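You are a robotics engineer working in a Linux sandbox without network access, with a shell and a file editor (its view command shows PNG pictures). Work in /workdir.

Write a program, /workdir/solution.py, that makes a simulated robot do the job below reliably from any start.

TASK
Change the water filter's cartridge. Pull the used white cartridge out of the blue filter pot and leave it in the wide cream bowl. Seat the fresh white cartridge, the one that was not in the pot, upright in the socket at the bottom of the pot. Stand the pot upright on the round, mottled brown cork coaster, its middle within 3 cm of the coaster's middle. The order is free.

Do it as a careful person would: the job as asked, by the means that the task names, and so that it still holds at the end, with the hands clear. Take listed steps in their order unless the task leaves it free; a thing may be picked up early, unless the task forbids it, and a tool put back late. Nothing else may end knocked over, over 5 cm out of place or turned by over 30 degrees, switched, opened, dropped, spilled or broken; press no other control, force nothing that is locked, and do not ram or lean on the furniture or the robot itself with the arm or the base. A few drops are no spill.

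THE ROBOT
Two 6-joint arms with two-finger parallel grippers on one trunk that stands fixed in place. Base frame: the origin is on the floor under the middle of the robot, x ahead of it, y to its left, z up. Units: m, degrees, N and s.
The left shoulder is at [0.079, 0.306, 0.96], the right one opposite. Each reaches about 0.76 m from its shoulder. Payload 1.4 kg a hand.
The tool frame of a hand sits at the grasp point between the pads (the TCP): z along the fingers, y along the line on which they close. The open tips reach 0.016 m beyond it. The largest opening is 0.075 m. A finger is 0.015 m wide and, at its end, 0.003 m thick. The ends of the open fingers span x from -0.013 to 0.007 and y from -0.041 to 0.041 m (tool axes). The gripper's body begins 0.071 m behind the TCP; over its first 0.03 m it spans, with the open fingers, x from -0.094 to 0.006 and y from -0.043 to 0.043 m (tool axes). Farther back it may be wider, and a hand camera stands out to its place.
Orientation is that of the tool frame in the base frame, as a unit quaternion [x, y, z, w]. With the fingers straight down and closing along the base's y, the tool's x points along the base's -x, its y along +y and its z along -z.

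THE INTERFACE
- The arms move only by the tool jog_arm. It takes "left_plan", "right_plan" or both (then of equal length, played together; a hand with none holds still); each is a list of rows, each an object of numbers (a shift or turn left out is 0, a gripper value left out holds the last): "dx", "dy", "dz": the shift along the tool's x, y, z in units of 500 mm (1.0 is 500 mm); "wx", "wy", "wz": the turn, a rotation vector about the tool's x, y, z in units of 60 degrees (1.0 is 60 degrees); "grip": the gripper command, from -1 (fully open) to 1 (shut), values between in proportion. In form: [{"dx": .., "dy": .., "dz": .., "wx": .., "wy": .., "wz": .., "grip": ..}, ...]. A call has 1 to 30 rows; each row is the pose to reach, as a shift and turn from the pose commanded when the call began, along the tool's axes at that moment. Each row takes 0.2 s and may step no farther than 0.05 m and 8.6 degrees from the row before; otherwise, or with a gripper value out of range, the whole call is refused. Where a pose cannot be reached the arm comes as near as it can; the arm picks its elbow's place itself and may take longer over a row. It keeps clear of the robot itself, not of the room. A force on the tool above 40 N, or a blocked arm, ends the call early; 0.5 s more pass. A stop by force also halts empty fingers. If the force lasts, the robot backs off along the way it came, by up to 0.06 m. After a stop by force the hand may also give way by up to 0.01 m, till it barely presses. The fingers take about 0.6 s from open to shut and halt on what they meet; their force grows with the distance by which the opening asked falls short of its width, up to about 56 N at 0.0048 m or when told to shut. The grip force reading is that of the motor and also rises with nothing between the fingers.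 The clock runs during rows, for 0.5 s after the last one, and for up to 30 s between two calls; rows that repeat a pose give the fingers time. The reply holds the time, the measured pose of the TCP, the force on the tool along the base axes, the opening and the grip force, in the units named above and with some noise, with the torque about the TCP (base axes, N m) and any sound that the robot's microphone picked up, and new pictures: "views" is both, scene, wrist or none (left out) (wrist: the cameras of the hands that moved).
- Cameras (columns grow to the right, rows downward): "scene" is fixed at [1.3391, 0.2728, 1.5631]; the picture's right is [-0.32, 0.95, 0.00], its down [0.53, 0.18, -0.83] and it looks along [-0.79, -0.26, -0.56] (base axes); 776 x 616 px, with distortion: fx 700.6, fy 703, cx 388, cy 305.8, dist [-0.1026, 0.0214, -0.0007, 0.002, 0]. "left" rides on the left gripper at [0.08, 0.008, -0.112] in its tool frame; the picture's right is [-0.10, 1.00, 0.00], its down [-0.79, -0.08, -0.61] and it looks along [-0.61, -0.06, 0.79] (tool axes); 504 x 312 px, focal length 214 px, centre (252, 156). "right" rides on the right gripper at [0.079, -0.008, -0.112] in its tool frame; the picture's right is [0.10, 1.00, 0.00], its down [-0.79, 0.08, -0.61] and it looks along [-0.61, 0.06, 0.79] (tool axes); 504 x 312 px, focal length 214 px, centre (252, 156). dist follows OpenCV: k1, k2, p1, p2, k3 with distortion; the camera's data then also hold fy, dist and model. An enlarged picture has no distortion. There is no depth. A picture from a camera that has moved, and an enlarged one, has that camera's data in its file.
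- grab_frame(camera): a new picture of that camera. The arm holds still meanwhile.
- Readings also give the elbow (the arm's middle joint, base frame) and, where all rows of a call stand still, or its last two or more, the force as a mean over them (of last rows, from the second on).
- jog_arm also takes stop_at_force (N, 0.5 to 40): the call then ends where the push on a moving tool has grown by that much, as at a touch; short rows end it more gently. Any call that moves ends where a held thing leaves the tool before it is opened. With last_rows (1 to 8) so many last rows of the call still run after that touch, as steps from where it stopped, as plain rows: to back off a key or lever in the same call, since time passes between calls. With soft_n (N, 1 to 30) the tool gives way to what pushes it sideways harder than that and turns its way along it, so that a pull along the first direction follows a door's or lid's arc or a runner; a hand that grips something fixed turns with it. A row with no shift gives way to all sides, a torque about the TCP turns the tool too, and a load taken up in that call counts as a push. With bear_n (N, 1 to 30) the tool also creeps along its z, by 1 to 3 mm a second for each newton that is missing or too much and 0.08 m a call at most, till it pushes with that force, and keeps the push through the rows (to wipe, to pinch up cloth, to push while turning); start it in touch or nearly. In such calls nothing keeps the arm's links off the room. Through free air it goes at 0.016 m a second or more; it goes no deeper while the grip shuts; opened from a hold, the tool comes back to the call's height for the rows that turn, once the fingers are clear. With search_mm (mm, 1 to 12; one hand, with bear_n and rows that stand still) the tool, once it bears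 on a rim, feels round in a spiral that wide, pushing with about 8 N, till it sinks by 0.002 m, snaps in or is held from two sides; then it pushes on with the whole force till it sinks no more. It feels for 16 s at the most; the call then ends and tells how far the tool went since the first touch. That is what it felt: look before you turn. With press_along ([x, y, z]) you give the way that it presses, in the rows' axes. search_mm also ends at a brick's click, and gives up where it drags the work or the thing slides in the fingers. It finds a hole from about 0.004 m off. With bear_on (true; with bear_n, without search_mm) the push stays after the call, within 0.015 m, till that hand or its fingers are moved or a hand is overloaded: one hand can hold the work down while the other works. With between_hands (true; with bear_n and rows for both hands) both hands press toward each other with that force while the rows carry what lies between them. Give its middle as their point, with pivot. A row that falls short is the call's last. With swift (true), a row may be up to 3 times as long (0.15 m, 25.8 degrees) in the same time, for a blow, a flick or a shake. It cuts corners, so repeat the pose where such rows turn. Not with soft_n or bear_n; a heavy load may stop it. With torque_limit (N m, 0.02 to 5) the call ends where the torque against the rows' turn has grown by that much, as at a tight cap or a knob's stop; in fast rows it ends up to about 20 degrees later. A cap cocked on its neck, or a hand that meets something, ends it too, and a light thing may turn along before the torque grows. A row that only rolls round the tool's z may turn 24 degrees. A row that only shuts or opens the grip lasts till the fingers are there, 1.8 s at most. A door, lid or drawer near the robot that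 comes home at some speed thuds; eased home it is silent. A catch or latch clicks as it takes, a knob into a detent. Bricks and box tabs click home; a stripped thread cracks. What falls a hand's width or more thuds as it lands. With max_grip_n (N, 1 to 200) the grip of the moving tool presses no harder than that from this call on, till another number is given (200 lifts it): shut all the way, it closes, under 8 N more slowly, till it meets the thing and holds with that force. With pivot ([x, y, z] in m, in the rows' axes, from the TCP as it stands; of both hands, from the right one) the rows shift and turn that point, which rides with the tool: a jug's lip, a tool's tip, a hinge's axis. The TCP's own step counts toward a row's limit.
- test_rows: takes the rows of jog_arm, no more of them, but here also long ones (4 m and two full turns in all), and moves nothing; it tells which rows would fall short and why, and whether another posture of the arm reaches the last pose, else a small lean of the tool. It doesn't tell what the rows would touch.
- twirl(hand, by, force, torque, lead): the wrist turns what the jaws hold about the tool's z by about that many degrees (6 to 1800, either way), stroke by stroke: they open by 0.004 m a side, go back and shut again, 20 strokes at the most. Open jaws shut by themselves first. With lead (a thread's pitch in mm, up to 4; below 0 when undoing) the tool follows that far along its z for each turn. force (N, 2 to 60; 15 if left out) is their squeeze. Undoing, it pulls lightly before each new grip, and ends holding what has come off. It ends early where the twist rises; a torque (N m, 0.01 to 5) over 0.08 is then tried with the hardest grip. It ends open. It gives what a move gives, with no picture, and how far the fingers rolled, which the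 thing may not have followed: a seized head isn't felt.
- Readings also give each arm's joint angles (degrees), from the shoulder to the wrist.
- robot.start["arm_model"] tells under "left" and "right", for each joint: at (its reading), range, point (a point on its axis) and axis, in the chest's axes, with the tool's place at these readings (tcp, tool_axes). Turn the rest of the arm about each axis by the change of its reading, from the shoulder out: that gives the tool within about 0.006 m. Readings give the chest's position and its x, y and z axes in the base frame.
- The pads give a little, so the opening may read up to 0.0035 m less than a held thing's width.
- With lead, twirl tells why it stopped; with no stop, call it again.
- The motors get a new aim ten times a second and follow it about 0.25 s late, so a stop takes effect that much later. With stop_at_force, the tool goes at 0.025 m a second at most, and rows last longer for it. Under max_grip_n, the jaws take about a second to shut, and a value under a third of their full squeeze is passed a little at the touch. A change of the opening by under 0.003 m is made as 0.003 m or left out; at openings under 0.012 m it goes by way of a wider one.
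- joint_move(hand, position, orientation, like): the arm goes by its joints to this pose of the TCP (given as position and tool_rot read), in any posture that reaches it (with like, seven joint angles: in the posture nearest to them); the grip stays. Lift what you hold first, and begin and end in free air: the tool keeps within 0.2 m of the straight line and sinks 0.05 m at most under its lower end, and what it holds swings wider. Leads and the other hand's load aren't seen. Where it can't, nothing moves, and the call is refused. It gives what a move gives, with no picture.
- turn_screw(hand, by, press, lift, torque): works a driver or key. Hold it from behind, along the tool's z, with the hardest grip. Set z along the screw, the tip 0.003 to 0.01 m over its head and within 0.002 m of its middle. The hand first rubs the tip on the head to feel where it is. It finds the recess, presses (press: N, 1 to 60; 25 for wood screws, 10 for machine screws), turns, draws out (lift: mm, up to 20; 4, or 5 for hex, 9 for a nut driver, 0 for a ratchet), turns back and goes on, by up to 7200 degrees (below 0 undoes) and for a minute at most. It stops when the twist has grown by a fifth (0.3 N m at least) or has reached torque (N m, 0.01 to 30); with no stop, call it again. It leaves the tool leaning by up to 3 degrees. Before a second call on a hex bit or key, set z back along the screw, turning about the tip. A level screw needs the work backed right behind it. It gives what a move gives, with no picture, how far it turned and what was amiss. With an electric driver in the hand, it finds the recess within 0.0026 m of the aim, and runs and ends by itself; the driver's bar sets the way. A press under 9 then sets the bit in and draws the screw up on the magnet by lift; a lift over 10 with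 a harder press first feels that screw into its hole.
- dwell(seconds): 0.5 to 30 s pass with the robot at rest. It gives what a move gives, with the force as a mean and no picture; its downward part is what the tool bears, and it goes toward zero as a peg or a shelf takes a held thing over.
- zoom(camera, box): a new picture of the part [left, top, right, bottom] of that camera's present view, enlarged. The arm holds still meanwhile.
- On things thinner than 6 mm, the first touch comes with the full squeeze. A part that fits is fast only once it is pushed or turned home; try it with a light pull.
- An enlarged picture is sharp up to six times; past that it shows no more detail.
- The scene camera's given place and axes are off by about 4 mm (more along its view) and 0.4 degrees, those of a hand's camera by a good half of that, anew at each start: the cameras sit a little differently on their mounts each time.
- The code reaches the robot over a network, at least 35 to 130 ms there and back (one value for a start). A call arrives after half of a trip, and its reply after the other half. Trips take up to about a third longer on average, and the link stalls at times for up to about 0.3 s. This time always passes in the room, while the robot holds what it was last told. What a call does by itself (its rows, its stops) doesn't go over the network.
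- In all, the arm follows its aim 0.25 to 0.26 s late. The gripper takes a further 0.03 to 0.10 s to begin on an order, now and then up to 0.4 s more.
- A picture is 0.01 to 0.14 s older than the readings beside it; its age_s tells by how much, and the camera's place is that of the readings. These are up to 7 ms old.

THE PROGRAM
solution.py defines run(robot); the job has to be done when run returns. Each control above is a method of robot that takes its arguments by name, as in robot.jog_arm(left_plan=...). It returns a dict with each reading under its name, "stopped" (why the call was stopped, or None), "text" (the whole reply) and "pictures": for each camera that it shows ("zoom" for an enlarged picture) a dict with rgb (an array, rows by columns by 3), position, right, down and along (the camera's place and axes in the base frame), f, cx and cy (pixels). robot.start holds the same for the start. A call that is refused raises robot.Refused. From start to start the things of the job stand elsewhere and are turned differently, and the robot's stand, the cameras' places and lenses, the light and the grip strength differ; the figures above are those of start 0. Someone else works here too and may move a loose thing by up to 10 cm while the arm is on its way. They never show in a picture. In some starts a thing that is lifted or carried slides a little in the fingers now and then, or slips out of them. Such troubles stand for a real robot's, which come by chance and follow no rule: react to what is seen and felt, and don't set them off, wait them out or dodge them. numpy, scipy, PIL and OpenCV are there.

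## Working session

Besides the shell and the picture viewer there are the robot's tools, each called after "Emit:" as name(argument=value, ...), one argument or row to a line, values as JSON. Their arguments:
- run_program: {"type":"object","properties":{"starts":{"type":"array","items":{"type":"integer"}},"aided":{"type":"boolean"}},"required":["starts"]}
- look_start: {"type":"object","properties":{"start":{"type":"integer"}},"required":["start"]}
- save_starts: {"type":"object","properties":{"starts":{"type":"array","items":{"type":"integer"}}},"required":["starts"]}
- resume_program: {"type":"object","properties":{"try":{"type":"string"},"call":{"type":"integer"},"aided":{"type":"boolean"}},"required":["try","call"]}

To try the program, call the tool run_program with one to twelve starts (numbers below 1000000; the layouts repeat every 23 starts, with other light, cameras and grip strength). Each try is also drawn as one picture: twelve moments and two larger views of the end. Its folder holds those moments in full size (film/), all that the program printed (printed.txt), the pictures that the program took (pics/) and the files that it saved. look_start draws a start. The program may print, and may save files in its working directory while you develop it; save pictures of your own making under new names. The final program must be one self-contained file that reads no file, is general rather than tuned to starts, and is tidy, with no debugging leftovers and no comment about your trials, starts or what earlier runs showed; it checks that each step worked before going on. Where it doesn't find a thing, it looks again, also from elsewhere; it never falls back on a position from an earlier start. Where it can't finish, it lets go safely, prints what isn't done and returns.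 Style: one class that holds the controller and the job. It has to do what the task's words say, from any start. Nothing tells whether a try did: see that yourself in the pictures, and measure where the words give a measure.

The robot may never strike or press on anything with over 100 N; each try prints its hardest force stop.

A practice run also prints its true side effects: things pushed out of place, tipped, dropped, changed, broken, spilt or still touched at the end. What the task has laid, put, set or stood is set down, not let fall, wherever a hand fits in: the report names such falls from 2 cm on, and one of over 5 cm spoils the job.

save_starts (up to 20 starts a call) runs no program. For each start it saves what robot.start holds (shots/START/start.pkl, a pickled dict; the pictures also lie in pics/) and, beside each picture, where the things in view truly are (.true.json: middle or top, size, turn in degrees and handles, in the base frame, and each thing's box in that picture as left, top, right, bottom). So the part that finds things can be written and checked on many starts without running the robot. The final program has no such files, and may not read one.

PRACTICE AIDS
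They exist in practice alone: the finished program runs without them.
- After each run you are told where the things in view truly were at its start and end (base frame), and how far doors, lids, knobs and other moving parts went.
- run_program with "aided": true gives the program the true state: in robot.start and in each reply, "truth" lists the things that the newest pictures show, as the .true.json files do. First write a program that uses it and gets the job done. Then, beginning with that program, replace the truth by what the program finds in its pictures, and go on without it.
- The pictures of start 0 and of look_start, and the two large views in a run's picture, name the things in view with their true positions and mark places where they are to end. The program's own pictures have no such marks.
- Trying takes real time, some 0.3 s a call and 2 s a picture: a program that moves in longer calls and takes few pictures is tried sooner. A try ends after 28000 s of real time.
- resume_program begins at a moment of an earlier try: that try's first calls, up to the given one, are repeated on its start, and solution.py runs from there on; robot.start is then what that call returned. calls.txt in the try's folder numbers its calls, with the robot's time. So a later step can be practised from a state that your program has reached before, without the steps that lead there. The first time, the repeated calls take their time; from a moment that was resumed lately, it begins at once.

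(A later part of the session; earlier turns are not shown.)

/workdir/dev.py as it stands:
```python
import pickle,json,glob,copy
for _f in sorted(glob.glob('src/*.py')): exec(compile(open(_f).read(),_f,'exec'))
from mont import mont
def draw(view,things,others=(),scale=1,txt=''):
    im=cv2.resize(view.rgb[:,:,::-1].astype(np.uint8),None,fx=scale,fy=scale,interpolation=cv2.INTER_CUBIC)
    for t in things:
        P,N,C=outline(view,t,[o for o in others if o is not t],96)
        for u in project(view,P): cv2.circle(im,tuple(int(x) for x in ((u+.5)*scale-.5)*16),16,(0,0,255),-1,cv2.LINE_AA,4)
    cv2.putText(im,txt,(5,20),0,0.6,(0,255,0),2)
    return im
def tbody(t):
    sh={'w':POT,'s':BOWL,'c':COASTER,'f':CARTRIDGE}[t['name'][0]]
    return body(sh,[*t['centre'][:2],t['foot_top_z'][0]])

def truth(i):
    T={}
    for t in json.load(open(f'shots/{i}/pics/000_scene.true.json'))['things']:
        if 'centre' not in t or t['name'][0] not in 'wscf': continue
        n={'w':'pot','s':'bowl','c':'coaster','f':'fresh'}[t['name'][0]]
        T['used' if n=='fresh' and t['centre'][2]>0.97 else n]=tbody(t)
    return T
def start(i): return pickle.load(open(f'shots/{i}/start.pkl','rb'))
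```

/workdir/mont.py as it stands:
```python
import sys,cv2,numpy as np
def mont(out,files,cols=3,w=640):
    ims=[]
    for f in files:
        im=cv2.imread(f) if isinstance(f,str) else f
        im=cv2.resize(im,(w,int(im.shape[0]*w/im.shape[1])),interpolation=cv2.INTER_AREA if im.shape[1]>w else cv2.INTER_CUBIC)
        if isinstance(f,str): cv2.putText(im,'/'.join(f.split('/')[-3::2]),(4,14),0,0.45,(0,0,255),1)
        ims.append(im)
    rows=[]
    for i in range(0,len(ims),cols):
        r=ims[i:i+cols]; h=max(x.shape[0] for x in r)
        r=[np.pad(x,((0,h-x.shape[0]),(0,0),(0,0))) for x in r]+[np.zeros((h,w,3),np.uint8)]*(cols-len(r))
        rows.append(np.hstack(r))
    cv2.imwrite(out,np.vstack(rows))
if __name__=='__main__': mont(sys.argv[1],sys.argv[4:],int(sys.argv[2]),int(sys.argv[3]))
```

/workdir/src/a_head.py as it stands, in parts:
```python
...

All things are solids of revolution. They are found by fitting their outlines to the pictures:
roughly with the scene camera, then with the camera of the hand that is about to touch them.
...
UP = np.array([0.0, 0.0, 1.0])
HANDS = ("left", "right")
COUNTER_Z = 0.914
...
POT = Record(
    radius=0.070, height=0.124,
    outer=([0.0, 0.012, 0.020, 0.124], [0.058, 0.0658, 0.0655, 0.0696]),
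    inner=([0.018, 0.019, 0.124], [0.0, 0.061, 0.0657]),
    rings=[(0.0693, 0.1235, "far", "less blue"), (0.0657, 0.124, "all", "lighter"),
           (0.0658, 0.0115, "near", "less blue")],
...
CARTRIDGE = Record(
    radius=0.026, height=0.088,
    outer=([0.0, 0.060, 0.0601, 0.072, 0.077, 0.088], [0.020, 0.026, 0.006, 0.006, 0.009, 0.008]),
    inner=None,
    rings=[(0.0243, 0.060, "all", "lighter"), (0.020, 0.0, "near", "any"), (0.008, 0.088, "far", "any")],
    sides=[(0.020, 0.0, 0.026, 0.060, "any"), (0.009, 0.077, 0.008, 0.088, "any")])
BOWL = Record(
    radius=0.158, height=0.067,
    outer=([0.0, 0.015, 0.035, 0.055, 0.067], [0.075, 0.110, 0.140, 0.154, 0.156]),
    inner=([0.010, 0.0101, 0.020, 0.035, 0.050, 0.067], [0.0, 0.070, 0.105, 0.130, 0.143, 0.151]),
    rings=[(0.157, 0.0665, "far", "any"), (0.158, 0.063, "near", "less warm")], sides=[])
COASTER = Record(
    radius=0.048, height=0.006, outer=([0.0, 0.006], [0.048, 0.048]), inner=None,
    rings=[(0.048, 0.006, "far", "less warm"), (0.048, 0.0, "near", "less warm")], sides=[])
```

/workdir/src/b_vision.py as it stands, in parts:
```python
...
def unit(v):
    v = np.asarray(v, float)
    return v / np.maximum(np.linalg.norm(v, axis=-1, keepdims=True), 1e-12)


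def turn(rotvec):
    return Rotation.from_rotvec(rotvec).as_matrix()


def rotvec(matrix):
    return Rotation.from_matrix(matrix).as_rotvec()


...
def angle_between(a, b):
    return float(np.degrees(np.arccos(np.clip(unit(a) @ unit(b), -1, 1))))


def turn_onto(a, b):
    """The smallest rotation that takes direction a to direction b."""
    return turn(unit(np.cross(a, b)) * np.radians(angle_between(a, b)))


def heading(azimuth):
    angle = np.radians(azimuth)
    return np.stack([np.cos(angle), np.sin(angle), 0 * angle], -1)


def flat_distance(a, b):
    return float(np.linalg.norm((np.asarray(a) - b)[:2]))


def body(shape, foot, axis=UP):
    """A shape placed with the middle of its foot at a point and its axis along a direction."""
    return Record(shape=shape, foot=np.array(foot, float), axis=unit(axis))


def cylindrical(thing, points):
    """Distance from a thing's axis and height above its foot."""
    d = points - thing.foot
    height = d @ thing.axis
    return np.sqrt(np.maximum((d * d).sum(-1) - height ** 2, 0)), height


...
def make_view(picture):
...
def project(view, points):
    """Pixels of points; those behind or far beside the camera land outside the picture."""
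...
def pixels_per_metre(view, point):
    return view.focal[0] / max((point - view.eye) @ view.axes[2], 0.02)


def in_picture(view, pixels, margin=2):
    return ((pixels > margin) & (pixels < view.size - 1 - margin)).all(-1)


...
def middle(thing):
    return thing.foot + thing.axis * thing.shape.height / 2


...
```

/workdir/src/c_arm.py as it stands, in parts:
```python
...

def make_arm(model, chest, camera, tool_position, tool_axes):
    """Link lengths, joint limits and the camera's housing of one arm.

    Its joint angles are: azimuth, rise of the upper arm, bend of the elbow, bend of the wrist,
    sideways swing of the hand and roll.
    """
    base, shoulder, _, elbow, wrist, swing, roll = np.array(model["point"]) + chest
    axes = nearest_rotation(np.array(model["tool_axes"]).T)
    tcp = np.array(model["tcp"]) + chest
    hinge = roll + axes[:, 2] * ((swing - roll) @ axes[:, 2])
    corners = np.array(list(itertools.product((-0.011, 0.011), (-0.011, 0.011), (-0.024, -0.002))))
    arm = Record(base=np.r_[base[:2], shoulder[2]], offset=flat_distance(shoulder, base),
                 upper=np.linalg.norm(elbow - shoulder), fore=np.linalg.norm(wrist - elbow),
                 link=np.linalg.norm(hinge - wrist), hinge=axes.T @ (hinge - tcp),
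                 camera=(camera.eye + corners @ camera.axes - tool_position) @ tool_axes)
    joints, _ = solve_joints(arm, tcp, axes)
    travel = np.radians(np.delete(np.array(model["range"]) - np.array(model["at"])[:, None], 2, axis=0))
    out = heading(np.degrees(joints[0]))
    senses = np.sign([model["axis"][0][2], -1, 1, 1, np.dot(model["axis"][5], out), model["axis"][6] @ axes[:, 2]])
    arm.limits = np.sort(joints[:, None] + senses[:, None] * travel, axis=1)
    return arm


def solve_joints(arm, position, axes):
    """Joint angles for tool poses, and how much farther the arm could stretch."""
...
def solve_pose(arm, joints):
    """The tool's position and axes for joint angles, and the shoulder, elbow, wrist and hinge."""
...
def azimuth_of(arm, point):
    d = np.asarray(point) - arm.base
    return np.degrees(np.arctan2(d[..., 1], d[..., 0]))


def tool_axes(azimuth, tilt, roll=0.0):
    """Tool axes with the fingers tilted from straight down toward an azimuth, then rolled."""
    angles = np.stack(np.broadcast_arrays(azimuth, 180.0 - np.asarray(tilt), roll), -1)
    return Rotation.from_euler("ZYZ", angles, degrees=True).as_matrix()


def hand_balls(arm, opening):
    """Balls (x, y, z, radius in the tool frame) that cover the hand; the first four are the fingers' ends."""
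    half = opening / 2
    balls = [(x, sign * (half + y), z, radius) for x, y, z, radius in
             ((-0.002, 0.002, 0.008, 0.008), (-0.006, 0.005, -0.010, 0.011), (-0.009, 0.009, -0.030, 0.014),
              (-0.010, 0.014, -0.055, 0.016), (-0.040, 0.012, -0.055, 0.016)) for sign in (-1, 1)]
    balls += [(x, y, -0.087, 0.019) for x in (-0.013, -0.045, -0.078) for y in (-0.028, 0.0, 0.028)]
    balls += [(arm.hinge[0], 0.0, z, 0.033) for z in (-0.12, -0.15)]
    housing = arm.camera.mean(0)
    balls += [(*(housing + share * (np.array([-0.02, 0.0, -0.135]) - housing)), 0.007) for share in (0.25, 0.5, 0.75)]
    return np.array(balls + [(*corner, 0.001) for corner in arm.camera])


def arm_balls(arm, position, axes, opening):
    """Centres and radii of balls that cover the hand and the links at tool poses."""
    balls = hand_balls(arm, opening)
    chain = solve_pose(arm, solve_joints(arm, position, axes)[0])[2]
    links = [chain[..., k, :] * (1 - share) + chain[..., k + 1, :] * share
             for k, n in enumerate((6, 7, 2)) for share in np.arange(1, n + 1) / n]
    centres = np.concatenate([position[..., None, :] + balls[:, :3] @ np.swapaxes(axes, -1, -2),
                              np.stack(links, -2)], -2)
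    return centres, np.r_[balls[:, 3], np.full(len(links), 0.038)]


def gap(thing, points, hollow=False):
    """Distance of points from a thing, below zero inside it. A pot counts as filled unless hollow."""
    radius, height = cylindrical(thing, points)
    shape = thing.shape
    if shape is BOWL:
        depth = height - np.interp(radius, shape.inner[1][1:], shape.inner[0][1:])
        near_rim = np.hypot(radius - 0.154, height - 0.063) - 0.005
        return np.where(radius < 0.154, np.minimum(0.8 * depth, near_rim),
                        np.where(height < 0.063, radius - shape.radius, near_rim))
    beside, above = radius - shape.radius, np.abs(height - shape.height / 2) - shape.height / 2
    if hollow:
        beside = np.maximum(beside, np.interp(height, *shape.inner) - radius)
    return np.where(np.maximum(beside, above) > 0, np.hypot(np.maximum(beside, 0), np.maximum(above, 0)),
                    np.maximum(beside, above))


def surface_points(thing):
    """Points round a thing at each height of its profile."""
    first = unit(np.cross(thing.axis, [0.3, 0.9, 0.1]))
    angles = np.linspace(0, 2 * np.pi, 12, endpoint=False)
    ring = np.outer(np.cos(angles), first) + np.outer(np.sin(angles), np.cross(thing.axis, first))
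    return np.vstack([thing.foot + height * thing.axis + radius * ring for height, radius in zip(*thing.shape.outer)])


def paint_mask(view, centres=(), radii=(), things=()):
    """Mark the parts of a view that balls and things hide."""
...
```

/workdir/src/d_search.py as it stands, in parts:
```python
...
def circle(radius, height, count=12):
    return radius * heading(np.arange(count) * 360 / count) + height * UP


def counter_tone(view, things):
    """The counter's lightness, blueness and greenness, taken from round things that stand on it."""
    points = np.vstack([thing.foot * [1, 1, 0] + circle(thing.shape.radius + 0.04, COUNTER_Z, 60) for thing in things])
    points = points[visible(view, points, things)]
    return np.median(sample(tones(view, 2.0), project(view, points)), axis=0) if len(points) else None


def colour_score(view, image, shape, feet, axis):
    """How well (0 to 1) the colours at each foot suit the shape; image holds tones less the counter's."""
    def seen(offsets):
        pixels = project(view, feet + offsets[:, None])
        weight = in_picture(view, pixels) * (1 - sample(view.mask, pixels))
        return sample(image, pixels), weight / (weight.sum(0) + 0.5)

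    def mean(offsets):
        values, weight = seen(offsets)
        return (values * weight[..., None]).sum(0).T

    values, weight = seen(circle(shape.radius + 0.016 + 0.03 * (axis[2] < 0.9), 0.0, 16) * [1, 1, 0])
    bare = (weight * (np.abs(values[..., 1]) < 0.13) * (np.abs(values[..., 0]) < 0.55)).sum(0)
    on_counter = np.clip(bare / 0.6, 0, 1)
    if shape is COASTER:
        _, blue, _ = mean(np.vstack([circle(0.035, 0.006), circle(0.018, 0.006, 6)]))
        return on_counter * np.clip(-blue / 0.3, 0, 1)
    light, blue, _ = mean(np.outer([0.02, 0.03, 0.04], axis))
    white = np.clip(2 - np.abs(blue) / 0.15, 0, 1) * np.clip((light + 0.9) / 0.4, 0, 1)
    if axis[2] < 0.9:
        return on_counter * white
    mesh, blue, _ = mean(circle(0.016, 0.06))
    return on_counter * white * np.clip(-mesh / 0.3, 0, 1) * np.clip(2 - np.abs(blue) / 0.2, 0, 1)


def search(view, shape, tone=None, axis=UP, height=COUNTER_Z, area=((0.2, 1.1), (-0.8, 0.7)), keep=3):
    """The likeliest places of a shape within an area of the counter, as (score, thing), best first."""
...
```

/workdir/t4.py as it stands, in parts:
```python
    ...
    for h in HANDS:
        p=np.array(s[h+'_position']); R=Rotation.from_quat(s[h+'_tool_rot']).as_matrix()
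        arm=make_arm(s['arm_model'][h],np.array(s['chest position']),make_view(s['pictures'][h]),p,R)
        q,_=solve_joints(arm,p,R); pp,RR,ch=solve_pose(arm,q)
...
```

View /workdir/tmp/a.png

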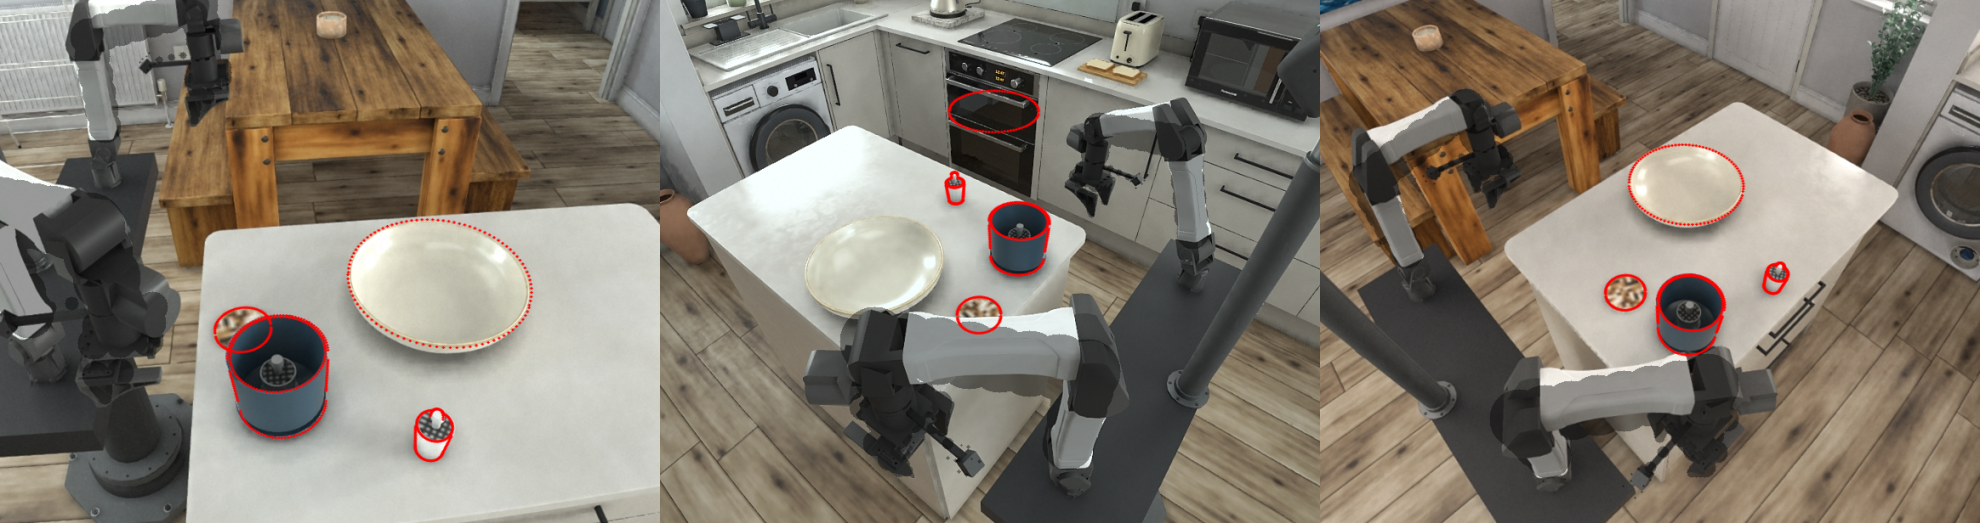

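```bash
cd /workdir; python3 - <<'EOF'
s=open('src/d_search.py').read()
s=s.replace('''    values, weight = seen(circle(shape.radius + 0.016''','''    if shape is BOWL:
        values, weight = seen(np.vstack([circle(0.12, 0.04, 16), circle(0.06, 0.02, 8)]))
        cream = (np.abs(values[..., 0]) < 0.6) & (values[..., 1] < -0.03) & (values[..., 1] > -0.45)
        return np.clip((weight * cream).sum(0) / 0.8, 0, 1)
    values, weight = seen(circle(shape.radius + 0.016''')
open('src/d_search.py','w').write(s)
s=open('src/c_arm.py').read()
s=s.replace('''    links = [chain[..., k, :] * (1 - share) + chain[..., k + 1, :] * share
             for k, n in enumerate((6, 7, 2)) for share in np.arange(1, n + 1) / n]
''','''    links = [chain[..., k, :] * (1 - share) + chain[..., k + 1, :] * share + (k == 1) * 0.015 * UP
             for k, n in enumerate((6, 7, 2)) for share in np.arange(1, n + 1) / n]
''')
s=s.replace('''def hand_balls(arm''','''def upright_frame(azimuth, lean=0.0):
    """Forward, left and up axes at an azimuth, leaning so that the foot swings forward."""
    angles = np.stack(np.broadcast_arrays(azimuth, -np.asarray(lean)), -1)
    return Rotation.from_euler("ZY", angles, degrees=True).as_matrix()


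def moved(thing, position, axes):
    """A thing given in a tool's frame, in the base frame."""
    return body(thing.shape, position + axes @ thing.foot, axes @ thing.axis)


def in_tool_frame(thing, position, axes):
    return body(thing.shape, (thing.foot - position) @ axes, thing.axis @ axes)


def tool_for(load, foot, azimuth, lean=0.0):
    """Tool poses that put a load's foot at a point, upright but for a lean, with the fingers at an azimuth."""
    left = unit([0, 1, 0] - load.axis[1] * load.axis)
    axes = upright_frame(azimuth, lean) @ np.array([np.cross(left, load.axis), left, load.axis])
    return foot - axes @ load.foot, axes


def grid(*values):
    """All combinations of the values, as one flat array for each argument."""
    return [a.ravel() for a in np.meshgrid(*values, indexing="ij")]


def straight(start, end):
    """Tool poses, close together, along a straight line."""
    shift, twist = end[0] - start[0], rotvec(end[1] @ start[1].T)
    count = int(max(np.linalg.norm(shift) / 0.008, np.linalg.norm(twist) / 0.03)) + 2
    share = np.linspace(0, 1, count)[:, None]
    return start[0] + share * shift, turn(share * twist) @ start[1]


def joined(paths):
    return tuple(np.concatenate(part) for part in zip(*paths))


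def paced(path, step):
    """Poses along a path, one for each row: at most step apart, and closer at both ends."""
    positions, axes = path
    twists = rotvec(axes[1:] @ np.swapaxes(axes[:-1], 1, 2))
    rows = np.maximum(np.linalg.norm(np.diff(positions, axis=0), axis=1) / step,
                      np.linalg.norm(twists, axis=1) / min(0.11, 4 * step))
    done = np.r_[0, np.cumsum(rows + 1e-9)]
    count = int(np.ceil(done[-1])) + 2 * (done[-1] > 2)
    speed = np.minimum(1, np.minimum(np.arange(1, count + 1), np.arange(count, 0, -1)) / 3)
    index = np.interp(np.cumsum(speed) / speed.sum() * done[-1], done, np.arange(len(done)))
    k = np.minimum(index.astype(int), len(twists) - 1)
    share = (index - k)[:, None]
    return positions[k] + share * (positions[k + 1] - positions[k]), turn(share * twists[k]) @ axes[k]


def hand_balls(arm''')
open('src/c_arm.py','w').write(s)
s=open('src/a_head.py').read()
s+='''
SOCKET_FLOOR, SOCKET_TOP = 0.020, 0.040    # above the pot's foot
KNOB = 0.082                               # where the pads take a cartridge, above its foot
FULL_OPENING, KNOB_OPENING, RIM_OPENING = 0.075, 0.042, 0.036
UNFIT = 100.0                              # the cost of a pose that cannot be taken
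SHAPES = {"pot": POT, "bowl": BOWL, "coaster": COASTER, "used": CARTRIDGE, "fresh": CARTRIDGE}
'''
open('src/a_head.py','w').write(s)
EOF
cat > src/e_control.py <<'EOF'


class CartridgeChange:
    """The controller and the job. A step that goes wrong raises RuntimeError and is planned anew."""

    def __init__(self, robot):
        self.robot = robot
        self.reading = robot.start
        self.scene = make_view(robot.start["pictures"]["scene"])
        self.arms, self.lenses = {}, {}
        for hand in HANDS:
            position, axes = self.read_pose(hand)
            lens = make_view(robot.start["pictures"][hand])
            self.arms[hand] = make_arm(robot.start["arm_model"][hand], np.array(robot.start["chest position"]),
                                       lens, position, axes)
            lens.eye, lens.axes = (lens.eye - position) @ axes, lens.axes @ axes
            self.lenses[hand] = lens
        # How far each hand truly hangs below its reading, and how it is turned about its outward and left axes.
        self.droop = {hand: Record(drop=0.008, twist=np.radians([0.0, 3.0, 0.0])) for hand in HANDS}
        self.scene_shift = np.zeros(3)
        self.tone = None
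        self.things = {}
        self.held = None

    # ------------------------------------------------------------ poses

    def read_pose(self, hand):
        return (np.array(self.reading[hand + "_position"]),
                Rotation.from_quat(self.reading[hand + "_tool_rot"]).as_matrix())

    def with_droop(self, hand, position, axes, sign=1):
        """The true pose for a read one; with sign -1 the reverse."""
        droop = self.droop[hand]
        twist = upright_frame(azimuth_of(self.arms[hand], position)) @ droop.twist
        return position - sign * droop.drop * UP, turn(sign * twist) @ axes

    def pose(self, hand):
        return self.with_droop(hand, *self.read_pose(hand))

    def width(self, hand):
        return self.reading[hand + "_width"]

    def load(self, hand):
        return self.held.load if self.held and self.held.hand == hand else None

    def others(self, *names):
        """All things that lie about, but for the named ones."""
        names += (self.held.name,) if self.held else ()
        if "pot" in names:
            names += tuple(name for name in ("used", "fresh") if self.in_pot(name))
        return [thing for name, thing in self.things.items() if name not in names]

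    def clearance(self, hand, pose, things, opening, load=None, hollow=False):
        """The least distance of an arm and its load from the counter and the things, for each pose."""
        points, radii = arm_balls(self.arms[hand], *pose, opening)
        room = (points[..., 2] - radii).min(-1) - COUNTER_Z
        if load is not None:
            extra = pose[0][..., None, :] + surface_points(load) @ np.swapaxes(pose[1], -1, -2)
            room = np.minimum(room, extra[..., 2].min(-1) - COUNTER_Z)
            points, radii = np.concatenate([points, extra], -2), np.r_[radii, np.zeros(extra.shape[-2])]
        for thing in things:
            room = np.minimum(room, (gap(thing, points, hollow and thing.shape is POT) - radii).min(-1))
        return room

    def reach_cost(self, hand, pose):
        arm = self.arms[hand]
        joints, slack = solve_joints(arm, *self.with_droop(hand, *pose, -1))
        spare = np.minimum(joints - arm.limits[:, 0], arm.limits[:, 1] - joints).min(-1)
        return tightness(slack, 0.02) + tightness(spare, np.radians(7))

    def pose_cost(self, hand, pose, things, opening, load=None, hollow=False):
        """Zero for an easy pose, more near the arm's limits or near things, UNFIT beyond."""
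        return self.reach_cost(hand, pose) + tightness(self.clearance(hand, pose, things, opening, load, hollow), 0.015)

    # ------------------------------------------------------------ moving

    def send(self, hand, rows, **options):
        self.reading = self.robot.jog_arm(**{hand + "_plan": rows}, **options)
        return self.reading["stopped"]

    def follow(self, hand, path, step, **options):
        """Play a path from the present pose on. Returns why it was stopped, if it was."""
        positions, axes = paced(self.with_droop(hand, *path, -1), step)
        origin, frame = self.read_pose(hand)
        for first in range(0, len(positions), 29):
            part = slice(first, first + 29)
            values = np.hstack([(positions[part] - origin) @ frame / 0.5,
                                np.degrees(rotvec(frame.T @ axes[part])) / 60])
            rows = [dict(zip(("dx", "dy", "dz", "wx", "wy", "wz"), row)) for row in values.tolist()]
            if self.send(hand, rows + rows[-1:], **options):
                return self.reading["stopped"]
            origin, frame = positions[part][-1], axes[part][-1]
        return None

    def go(self, hand, path, step):
        """Play a path on which nothing should be met or lost."""
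        stopped = self.follow(hand, path, step)
        self.check_held()
        if stopped:
            raise RuntimeError(f"the {hand} hand was stopped: {stopped}")

    def line(self, hand, goal, step=0.015, within=0.004):
        """Go straight to a pose, and make up for what the soft joints leave short."""
        for _ in range(4):
            self.go(hand, straight(self.pose(hand), goal), step)
            if np.linalg.norm(self.pose(hand)[0] - goal[0]) < within:
                break

    def shift(self, hand, offset, step=0.012):
        position, axes = self.pose(hand)
        self.go(hand, straight((position, axes), (position + offset, axes)), step)

    def travel(self, hand, goal, step=0.035, level=False):
        """Go to a pose by the shortest way that keeps clear of things; level keeps the load from tilting."""
        arm, start, load = self.arms[hand], self.pose(hand), self.load(hand)
        ends = [solve_joints(arm, *self.with_droop(hand, *pose, -1))[0] for pose in (start, goal)]
        routes = [straight(start, goal)]
        side = np.cross(UP, unit((goal[0] - start[0]) * [1, 1, 0]))
        half = tuple(part[len(part) // 2] for part in routes[0])
        for offset in (-0.12, -0.06, 0.06, 0.12):
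            via = (half[0] + offset * side, half[1])
            routes.append(joined([straight(start, via), straight(via, goal)]))
        for height in (0.04, 0.08, 0.14):
            top = max(start[0][2], goal[0][2]) + height
            stops = [start, *((np.r_[pose[0][:2], top], pose[1]) for pose in (start, goal)), goal]
            routes.append(joined(map(straight, stops, stops[1:])))
        if not level:
            vias = [[[], [q + [0, 0.2, 0, 0, 0, 0]], [q + [0, 0.45, 0, 0, 0, 0]],
                     [q + [0, 0.3, 0, 0, 0, 0], np.r_[q[0], 1.85, 1.4, 1.1, 0, 0]]] for q in ends]
            for out, back in itertools.product(*vias):
                stops = [ends[0], *out, *back[::-1], ends[1]]
                joints = np.vstack([np.linspace(a, b, int(np.abs(b - a).max() / 0.02) + 2)
                                    for a, b in zip(stops, stops[1:])])
                routes.append(self.with_droop(hand, *solve_pose(arm, joints)[:2]))
        things = self.others(*(["coaster"] if load is None or load.shape is POT else []))
        costs = []
        for route in routes:
            room = self.clearance(hand, route, things, self.width(hand), load)
            covered = np.r_[0, np.cumsum(np.linalg.norm(np.diff(route[0], axis=0), axis=1))]
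            wanted = np.minimum(np.minimum(room[0] + 0.15 * covered, room[-1] + 0.15 * (covered[-1] - covered)), 0.03)
            reach = self.reach_cost(hand, route)
            costs.append(covered[-1] + 40 * np.max(wanted - room) + 0.2 * (reach.max() - max(reach[0], reach[-1]))
                         + UNFIT * (room.min() < min(0.002, room[0] - 0.002, room[-1] - 0.002)))
        if min(costs) > UNFIT / 10:
            raise RuntimeError(f"no clear way for the {hand} hand")
        self.go(hand, routes[int(np.argmin(costs))], step)
        if np.linalg.norm(self.pose(hand)[0] - goal[0]) > 0.006:
            self.line(hand, goal, within=0.006)

    def set_opening(self, hand, opening):
        if abs(self.width(hand) - opening) > 0.004 or opening == 0:
            self.send(hand, [{"grip": 1 - 2 * opening / FULL_OPENING}] * 3)

    def check_held(self):
        """Notice when the fingers have shut on nothing."""
        if self.held and self.width(self.held.hand) < self.held.width * 0.4:
            held, self.held = self.held, None
            self.things[held.name] = moved(held.load, *self.pose(held.hand))
            raise RuntimeError(f"the {held.name} slipped out of the fingers")

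    def raise_hands(self):
        """Bring hands that hang beside the counter straight up, and then draw them in."""
        for hand in HANDS:
            position, axes = self.pose(hand)
            if position[2] < COUNTER_Z + 0.06:
                self.shift(hand, (COUNTER_Z + 0.07 - position[2]) * UP, 0.03)

    def park(self, hand, avoid=None):
        """Fold an arm outward, where it hides the least from the scene camera."""
        arm = self.arms[hand]
        azimuths = np.sign(arm.base[1]) * np.array([25.0, 50.0, 75.0, 100.0, 120.0])
        poses = arm.base * [1, 1, 0] + 0.27 * heading(azimuths) + 1.13 * UP, tool_axes(azimuths, 40.0)
        marks = [surface_points(thing) for thing in self.things.values()]
        x, y = grid(np.arange(0.35, 0.9, 0.05), np.arange(-0.5, 0.4, 0.05))
        marks.append(np.stack([x, y, 0 * x + COUNTER_Z], -1))
        centres, radii = arm_balls(arm, *poses, self.width(hand))
        costs = np.abs(azimuths) / 2000 + self.pose_cost(hand, poses, self.others(), self.width(hand))
        for points in marks:
            beside = np.cross((centres - self.scene.eye)[:, :, None], unit(points - self.scene.eye))
            costs += (np.linalg.norm(beside, axis=-1) < radii[:, None] + 0.02).any(1).mean(-1)
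        present = np.linalg.norm(poses[0] - self.pose(hand)[0], axis=1) < 0.03
        k = np.argmin(costs + (UNFIT if avoid else -0.05) * present)
        if not present[k]:
            self.travel(hand, (poses[0][k], poses[1][k]))

    # ------------------------------------------------------------ looking

    def picture(self, camera, thing=None, margin=0.03):
        """A new view in the base frame, enlarged round a thing if one is given, with the arms masked."""
        if camera == "scene":
            whole = Record(**{**vars(self.scene), "eye": self.scene.eye + self.scene_shift})
        else:
            position, axes = self.pose(camera)
            lens = self.lenses[camera]
            whole = Record(**{**vars(lens), "eye": position + axes @ lens.eye, "axes": lens.axes @ axes.T})
        box = np.zeros(4)
        if thing is not None:
            pixels = project(whole, surface_points(thing))
            border = margin * pixels_per_metre(whole, middle(thing))
            box = np.clip([pixels.min(0) - border, pixels.max(0) + border], 0, whole.size).ravel()
        extent = box[2:] - box[:2]
        if extent.min() > 16 and (extent / whole.size).max() < 0.75:
            view = make_view(self.robot.zoom(camera=camera, box=[int(b) for b in box])["pictures"]["zoom"])
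        else:
            view = make_view(self.robot.grab_frame(camera=camera)["pictures"][camera])
        if camera == "scene":
            view.eye = view.eye + self.scene_shift
            for hand in HANDS:
                paint_mask(view, *arm_balls(self.arms[hand], *self.pose(hand), self.width(hand)))
        else:
            read, frame = self.read_pose(camera)
            view.eye, view.axes = position + axes @ frame.T @ (view.eye - read), view.axes @ frame @ axes.T
            balls = hand_balls(self.arms[camera], self.width(camera))[:19]
            paint_mask(view, position + balls[:, :3] @ axes.T, balls[:, 3])
        return view

    def in_view(self, *names):
        """The things that could hide the named ones."""
        things = [thing for name, thing in self.things.items()
                  if name not in names and not (self.held and self.held.name == name)]
        if self.held and self.held.name not in names:
            things.append(moved(self.held.load, *self.pose(self.held.hand)))
        return things

    def sight(self, hand, name, span=0.03, view=None):
        """Measure a standing thing with a hand's camera, and by it how the hand droops. Returns the view or None."""
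        guess = self.things[name]
        view = view or self.picture(hand, guess, span + 0.01)
        seen = fit(view, guess, self.in_view(name), span, (span, span, 0.008), 3.0)
        position, _ = self.pose(hand)
        fix = turn_onto(seen.axis, guess.axis)
        foot = position + fix @ (seen.foot - position)
        drop = foot[2] - guess.foot[2]
        if seen.support < 0.55 or seen.count < 45 or angle_between(seen.axis, guess.axis) > 8 or abs(drop) > 0.025:
            return None
        droop = self.droop[hand]
        droop.twist = droop.twist + rotvec(fix) @ upright_frame(azimuth_of(self.arms[hand], position))
        droop.drop += drop
        view.eye, view.axes = position + fix @ (view.eye - position) - drop * UP, view.axes @ fix.T
        self.place(name, body(guess.shape, foot - drop * UP, guess.axis))
        return view

    def place(self, name, thing):
        """Note a thing's new pose; what is in the pot goes along with it."""
        if name == "pot" and name in self.things:
            for content in ("used", "fresh"):
                if self.in_pot(content):
                    self.things[content].foot += thing.foot - self.things[name].foot
        self.things[name] = body(thing.shape, thing.foot, thing.axis)

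    def look_pose(self, hand, thing, near):
        """A pose, like the one given, from which the hand's camera looks down on a thing's top."""
        position, axes = near
        forward = unit(np.cross(axes[:, 1], UP))
        back, up, dip = grid(np.arange(0.0, 0.19, 0.03), np.arange(0.03, 0.16, 0.02), np.arange(-40, 21, 10))
        poses = (position - np.outer(back, forward) + np.outer(up, UP),
                 turn(np.outer(np.radians(dip), np.cross(forward, UP))) @ axes)
        lens = self.lenses[hand]
        points = surface_points(thing)
        top = points[points[:, 2] > points[:, 2].max() - 0.07]
        framed = in_picture(lens, project(lens, (top - poses[0][:, None]) @ poses[1]), 12).mean(1)
        sight = poses[0] + poses[1] @ lens.eye - [*thing.foot[:2], points[:, 2].max()]
        elevation = np.degrees(np.arcsin(unit(sight)[:, 2]))
        costs = (self.pose_cost(hand, poses, self.others(), self.width(hand) + 0.02) + 3 * (back + up)
                 + np.abs(dip) / 80 + 4 * (1 - framed) + np.maximum(22 - elevation, 0) / 10)
        k = np.argmin(costs)
        if costs[k] >= UNFIT:
            raise RuntimeError(f"the {hand} hand cannot get a look")
        return poses[0][k], poses[1][k]

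    def sight_load(self, hand, view=None, span=0.012, lean=8.0):
        """Measure how the held thing sits in the fingers. Returns whether it was seen."""
        guess = moved(self.held.load, *self.pose(hand))
        view = view or self.picture(hand, guess, 0.02)
        seen = fit(view, guess, self.in_view(self.held.name), span, (0.008,) * 3, lean)
        if seen.support < 0.5 or seen.count < 45:
            return False
        self.held.load = in_tool_frame(seen, *self.pose(hand))
        return True

    def align_scene(self, name):
        """Shift the scene camera's frame so that it sees a thing where a hand's camera has just seen it."""
        thing = self.things[name]
        seen = fit(self.picture("scene", thing, 0.04), thing, self.in_view(name), 0.03, (0.02, 0.02, 0.001), 0.5)
        if seen.support > 0.5 and seen.count > 70:
            offset = (thing.foot - seen.foot) * [1, 1, 0]
            self.scene_shift += offset
            for other in self.others(name):
                other.foot += offset

    def confirm(self, name, guess, span=0.01):
        """Fit a thing closely in an enlarged scene picture; None if the picture does not bear it out."""
        seen = fit(self.picture("scene", guess, span + 0.015), guess, self.in_view(name), span,
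                   (0.02, 0.02, 0.001), 0.5)
        if seen.support < 0.6 or seen.count < 30:
            return None
        return body(guess.shape, np.r_[seen.foot[:2], guess.foot[2]], guess.axis)

    def locate(self, name, view):
        """Find a standing thing with the scene camera: where it was, or else anywhere. Returns whether it was."""
        known = self.things.get(name)
        if known is not None:
            seen = fit(view, known, self.in_view(name), 0.012, (0.01, 0.01, 0.001), 0.5)
            if seen.support > 0.7 and seen.count > 30 and flat_distance(seen.foot, known.foot) < 0.015:
                return True
        shape = SHAPES[name]
        masked = Record(**{**vars(view), "mask": view.mask.copy()})
        paint_mask(masked, things=[thing for thing in self.in_view(name, "used", "fresh")
                                   if thing.shape is POT and shape is not POT])
        for score, guess in search(masked, shape, None if shape is POT else self.tone, keep=4):
            crowded = any(flat_distance(guess.foot, other.foot) < 0.8 * other.shape.radius
                          for other in self.others(name, "coaster"))
            seen = None if score < 0.15 or (crowded and shape is CARTRIDGE) else self.confirm(name, guess)
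            if seen:
                self.place(name, seen)
                return True
        return False

    def in_pot(self, name):
        return (name in self.things and "pot" in self.things
                and flat_distance(middle(self.things[name]), self.things["pot"].foot) < POT.radius)

    def in_bowl(self, name):
        return flat_distance(middle(self.things[name]), self.things["bowl"].foot) < BOWL.radius - 0.02

    def on_coaster(self):
        return flat_distance(self.things["pot"].foot, self.things["coaster"].foot) < 0.018

    def survey(self):
        """Bring all that is known up to date with the scene camera."""
        view = self.picture("scene")
        for name in ("pot", "bowl", "coaster", "fresh"):
            if self.in_pot(name) and name == "fresh":
                continue
            if not self.locate(name, view) and not (name == "coaster" and name in self.things and self.on_coaster()):
                raise RuntimeError(f"the {name} is not to be seen")
            if name == "pot" and self.tone is None:
                self.tone = counter_tone(view, [self.things["pot"]])
                self.things["used"] = body(CARTRIDGE, self.things["pot"].foot + SOCKET_FLOOR * UP)
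EOF
cat > src/f_plan.py <<'EOF'

    # ------------------------------------------------------------ planning

    def knob_grips(self, hand, name, thing):
        """Tool poses that take a cartridge by its knob, and their costs."""
        knob = thing.foot + KNOB * thing.axis
        turns = np.arange(-45, 46, 15) if thing.axis[2] > 0.9 else np.arange(-120, 121, 15)
        swing, tilt, askew, short = grid(turns, np.arange(0, 91, 5), [0, -12, 12, -24, 24, -36, 36], [0, 0.004, 0.008])
        azimuth = azimuth_of(self.arms[hand], knob) + swing
        along = thing.axis @ tool_axes(azimuth, tilt)
        square = np.degrees(np.arctan(along[:, 1] / (along[:, 0] + 1e-9)))
        axes = tool_axes(azimuth, tilt, square + askew)
        position = knob - short[:, None] * axes[:, :, 2]
        things = self.others(name, "coaster")
        cost = np.abs(swing) / 150 + np.abs(askew) / 24 + short / 0.012 + np.abs(tilt - 45) / 150
        cost += self.pose_cost(hand, (position, axes), things, KNOB_OPENING, hollow=True)
        cost += self.pose_cost(hand, (position - 0.035 * axes[:, :, 2], axes), things, KNOB_OPENING, hollow=True) / 2
        cost += UNFIT * ((axes[:, :, 2] @ thing.axis) > 0.15)
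        return position, axes, cost

    def rim_grips(self, hand, name, thing):
        """Tool poses that take the pot by its rim, with the fingers along the wall, and their costs."""
        swing, tilt, side = grid(np.arange(-45, 46, 15), np.arange(25, 76, 5), [-1, 1])
        azimuth = azimuth_of(self.arms[hand], thing.foot) + swing + 7 * side
        depth = np.interp(tilt, [45, 75], [0.013, 0.004])
        position = (thing.foot + np.outer(POT.height - depth, UP) + 0.066 * side[:, None] * heading(azimuth + 90)
                    + np.interp(tilt, [45, 75], [0.0, 0.010])[:, None] * heading(azimuth))
        axes = tool_axes(azimuth, tilt)
        things = self.others(name, "coaster")
        cost = np.abs(swing) / 150 + (np.maximum(tilt - 45, 0) / 25) ** 2 + np.abs(tilt - 45) / 150
        cost += self.pose_cost(hand, (position, axes), things, RIM_OPENING)
        cost += self.pose_cost(hand, (position - 0.06 * axes[:, :, 2], axes), things, RIM_OPENING) / 2
        return position, axes, cost

    def plan_stand(self, hand, name, load, foot):
        """The best way to stand a load at a point: its cost, azimuth and lean."""
        swing, lean = grid(np.arange(-45, 46, 15), [0] if load.shape is POT else [0, -5, 5, -10, 10, -15, 15, -20, 20])
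        azimuth = azimuth_of(self.arms[hand], foot) + swing
        rest = foot + np.outer(load.shape.outer[1][0] * np.abs(np.sin(np.radians(lean))), UP)
        position, axes = tool_for(load, rest, azimuth, lean)
        things = self.others(name, "coaster")
        cost = np.abs(swing) / 150 + (lean / 14) ** 2 + self.pose_cost(hand, (position, axes), things, KNOB_OPENING)
        cost += self.reach_cost(hand, (position + 0.025 * UP, axes)) / 2
        cost += self.pose_cost(hand, (position - 0.05 * axes[:, :, 2], axes), things, KNOB_OPENING) / 2
        k = np.argmin(cost)
        return Record(cost=cost[k], foot=rest[k], azimuth=azimuth[k], lean=lean[k])

    def plan_socket(self, hand, name, load):
        """The best way to lower a cartridge upright into the pot: its cost and azimuth."""
        foot = self.things["pot"].foot
        swing = np.arange(-45, 46, 15)
        azimuth = azimuth_of(self.arms[hand], foot) + swing
        things = self.others("used", "fresh", "coaster")
        cost = np.abs(swing) / 150
        cost += self.pose_cost(hand, tool_for(load, foot + SOCKET_FLOOR * UP, azimuth), things, KNOB_OPENING, hollow=True)
        cost += self.reach_cost(hand, tool_for(load, foot + 0.085 * UP, azimuth))
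        cost += np.min([self.reach_cost(hand, tool_for(load, foot + 0.145 * UP, azimuth, lean)) + lean / 25
                        for lean in (0, 5, 10, 15, 20)], axis=0)
        k = np.argmin(cost)
        return Record(cost=cost[k], azimuth=azimuth[k])

    def plan_bowl(self, hand, name, load):
        """The best way to set a cartridge down in the bowl, so that it falls or tips as little as can be."""
        bowl = self.things["bowl"]
        ahead, aside, swing, lean = grid(np.arange(-0.09, 0.01, 0.015), np.arange(-0.06, 0.07, 0.03), [-20, 0, 20],
                                         [-85, -70, -50, -30, -12, 0, 6, 12, 18, 24, 32, 50, 70, 85])
        toward = azimuth_of(self.arms[hand], bowl.foot)
        foot = bowl.foot + np.outer(ahead, heading(toward)) + np.outer(aside, heading(toward + 90))
        position, axes = tool_for(load, foot, toward + swing, lean)
        points = position[:, None] + surface_points(load) @ np.swapaxes(axes, 1, 2)
        radius, height = cylindrical(bowl, points)
        rise = (np.interp(radius, BOWL.inner[1][1:], BOWL.inner[0][1:]) - height).max(1)
        position, foot = position + np.outer(rise, UP), foot + np.outer(rise, UP)
        off_centre = np.hypot(ahead, aside)
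        fall = rise + 0.044 * np.cos(np.radians(lean)) - BOWL.inner[0][0] - 0.025
        stays = (np.abs(lean) < 20) & (off_centre < 0.07)
        things = self.others(name, "coaster")
        cost = np.abs(swing) / 150 + (off_centre / 0.1) ** 2 + np.where(stays, (lean / 20) ** 2, 0.6 + fall / 0.02)
        cost += self.pose_cost(hand, (position, axes), things, KNOB_OPENING)
        cost += self.reach_cost(hand, (position + 0.03 * UP, axes)) / 2
        k = np.argmin(cost)
        return Record(cost=cost[k], foot=foot[k], azimuth=toward + swing[k], lean=lean[k])

    def plan_pick(self, name, purpose, hands=HANDS):
        """The hand and grip with which a thing is best taken; purpose(hand, name, load) plans what follows."""
        thing = self.things[name]
        best = Record(cost=np.inf)
        for hand in hands:
            positions, axes, costs = (self.rim_grips if thing.shape is POT else self.knob_grips)(hand, name, thing)
            onward = {}
            for k in np.argsort(costs):
                if costs[k] >= min(best.cost, UNFIT):
                    break
                load = self.as_gripped(thing, positions[k], axes[k])
                key = (*np.round(load.axis * 15), np.round(load.foot[1] * 20))
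                if key not in onward:
                    onward[key] = purpose(hand, name, load).cost
                    if thing.shape is CARTRIDGE and self.in_pot(name) and thing.axis[2] > 0.9:
                        onward[key] += self.plan_socket(hand, name, load).cost
                if costs[k] + onward[key] < best.cost:
                    best = Record(cost=costs[k] + onward[key], hand=hand, pose=(positions[k], axes[k]))
        return best

    @staticmethod
    def as_gripped(thing, position, axes):
        """A thing in the tool's frame once the pads have shut; they square a knob up with themselves."""
        load = in_tool_frame(thing, position, axes)
        if thing.shape is CARTRIDGE:
            knob, axis = (load.foot + KNOB * load.axis) * [1, 0, 1], unit(load.axis * [1, 0, 1])
            load = body(CARTRIDGE, knob - KNOB * axis, axis)
        return load

    def standing_at(self, foot):
        return lambda hand, name, load: self.plan_stand(hand, name, load, foot)

    def cost_with(self, name, thing, plan):
        """The cost of a plan if a thing stood elsewhere."""
        actual = self.things
        self.things = {key: body(other.shape, other.foot, other.axis) for key, other in actual.items()}
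        self.place(name, thing)
        cost = plan().cost
        self.things = actual
        return cost

    def free_spots(self, name):
        """Points with room for a thing on the part of the counter that things have stood on, handiest first."""
        x, y = grid(np.arange(0.25, 0.9, 0.04), np.arange(-0.7, 0.7, 0.04))
        spots = np.stack([x, y, 0 * x + COUNTER_Z], -1)
        hull = cv2.convexHull(np.array(self.firm_ground, np.float32))
        depth = np.array([cv2.pointPolygonTest(hull, tuple(spot[:2]), True) for spot in spots])
        room = np.min([cylindrical(thing, spots)[0] - thing.shape.radius for thing in self.others(name)], axis=0)
        room -= SHAPES[name].radius
        good = (depth > SHAPES[name].outer[1][0]) & (room > 0.03)
        far = np.min([np.linalg.norm((spots - arm.base)[:, :2], axis=1) for arm in self.arms.values()], axis=0)
        return spots[good][np.argsort((far - np.minimum(room, 0.1))[good])]

    def plan_relay(self, name, purpose, bound):
        """A spot at which to stand a thing and take it anew, if that costs less than bound."""
        best = Record(cost=bound, spot=None)
        for spot in self.free_spots(name)[:24]:
            if flat_distance(spot, self.things[name].foot) < 0.03 and self.things[name].axis[2] > 0.9:
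                continue
            cost = 0.4 + self.cost_with(name, body(SHAPES[name], spot), lambda: self.plan_pick(name, purpose))
            if cost < best.cost:
                cost += self.plan_pick(name, self.standing_at(spot)).cost
            if cost < best.cost:
                best = Record(cost=cost, spot=spot)
        return best.spot
EOF
cat > src/g_job.py <<'EOF'

    # ------------------------------------------------------------ handling

    def sight_content(self, view, name):
        """Measure a cartridge that stands in the pot. Returns whether it was seen."""
        seen = fit(view, self.things[name], self.in_view(name), 0.008, (0.004, 0.004, 0.004), 2.0)
        if seen.support < 0.6 or seen.count < 25:
            return False
        self.place(name, seen)
        return True

    def pick(self, name, purpose):
        """Take hold of a thing, measuring it with the hand's camera on the way. Returns the hand."""
        plan = self.plan_pick(name, purpose)
        if plan.cost >= UNFIT:
            raise RuntimeError(f"the {name} is out of reach")
        hand = plan.hand
        mark = "pot" if self.in_pot(name) else name
        self.set_opening(hand, RIM_OPENING if name == "pot" else KNOB_OPENING)
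        for _ in range(3):
            before = self.things[mark].foot
            self.travel(hand, self.look_pose(hand, self.things[mark], plan.pose))
            view = self.sight(hand, mark, 0.04)
            if view is None:
                raise RuntimeError(f"the {mark} is no longer where it was seen")
            if mark != name and not self.sight_content(view, name):
                raise RuntimeError(f"the {name} cartridge is not standing in the pot")
            plan = self.plan_pick(name, purpose, [hand])
            if plan.cost >= UNFIT:
                raise RuntimeError(f"the {name} is out of the {hand} hand's reach")
            if flat_distance(before, self.things[mark].foot) < 0.03:
                break
        if mark == "pot" and not self.scene_shift.any():
            self.align_scene(mark)
        offset, axes = plan.pose[0] - self.things[name].foot, plan.pose[1]
        back = 0.06 if name == "pot" else 0.035
        self.travel(hand, (self.things[name].foot + offset - back * axes[:, 2], axes), 0.02)
        if self.sight(hand, mark, 0.015) is None:
            raise RuntimeError(f"the {mark} is no longer where it was seen")
        goal = self.things[name].foot + offset
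        self.line(hand, (goal - 0.016 * axes[:, 2], axes), 0.01, 0.004)
        self.line(hand, (goal, axes), 0.006, 0.0025)
        load = self.as_gripped(self.things[name], *self.pose(hand))
        self.set_opening(hand, 0.0)
        width = self.width(hand)
        if not (0.0012 < width < 0.018 if name == "pot" else 0.009 < width < 0.024):
            self.back_off(hand)
            raise RuntimeError(f"the fingers shut to {width:.4f} m, not on the {name}")
        self.held = Record(hand=hand, name=name, load=load, width=width)
        return hand

    def lower(self, hand, goal, beyond=0.006):
        """Lower the load to a pose, or a little beyond it, till it rests. Returns how far above the pose that is."""
        self.line(hand, (goal[0] + 0.012 * UP, goal[1]), 0.008, 0.003)
        aim = self.pose(hand)[0][2]
        while True:
            position, axes = self.pose(hand)
            lag = position[2] - aim
            if lag > 0.006 or position[2] < goal[0][2] - beyond:
                return position[2] - goal[0][2]
            aim -= 0.004
            self.go(hand, straight((position, axes), (np.r_[goal[0][:2], position[2] - 0.004], goal[1])), 0.004)

    def back_off(self, hand, distance=0.05):
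        """Open the fingers and draw them back along themselves."""
        self.set_opening(hand, RIM_OPENING)
        self.shift(hand, -distance * self.pose(hand)[1][:, 2])

    def release(self, hand):
        """Let go of the load where it rests."""
        held, self.held = self.held, None
        thing = moved(held.load, *self.pose(hand))
        self.place(held.name, thing)
        self.back_off(hand, 0.06 if thing.shape is POT else 0.045)

    def stand(self, hand, foot):
        """Carry the load, low and upright, to a point and stand it there."""
        name = self.held.name
        plan = self.plan_stand(hand, name, self.held.load, foot)
        if plan.cost >= UNFIT:
            raise RuntimeError(f"the {name} cannot be stood there as it is held")
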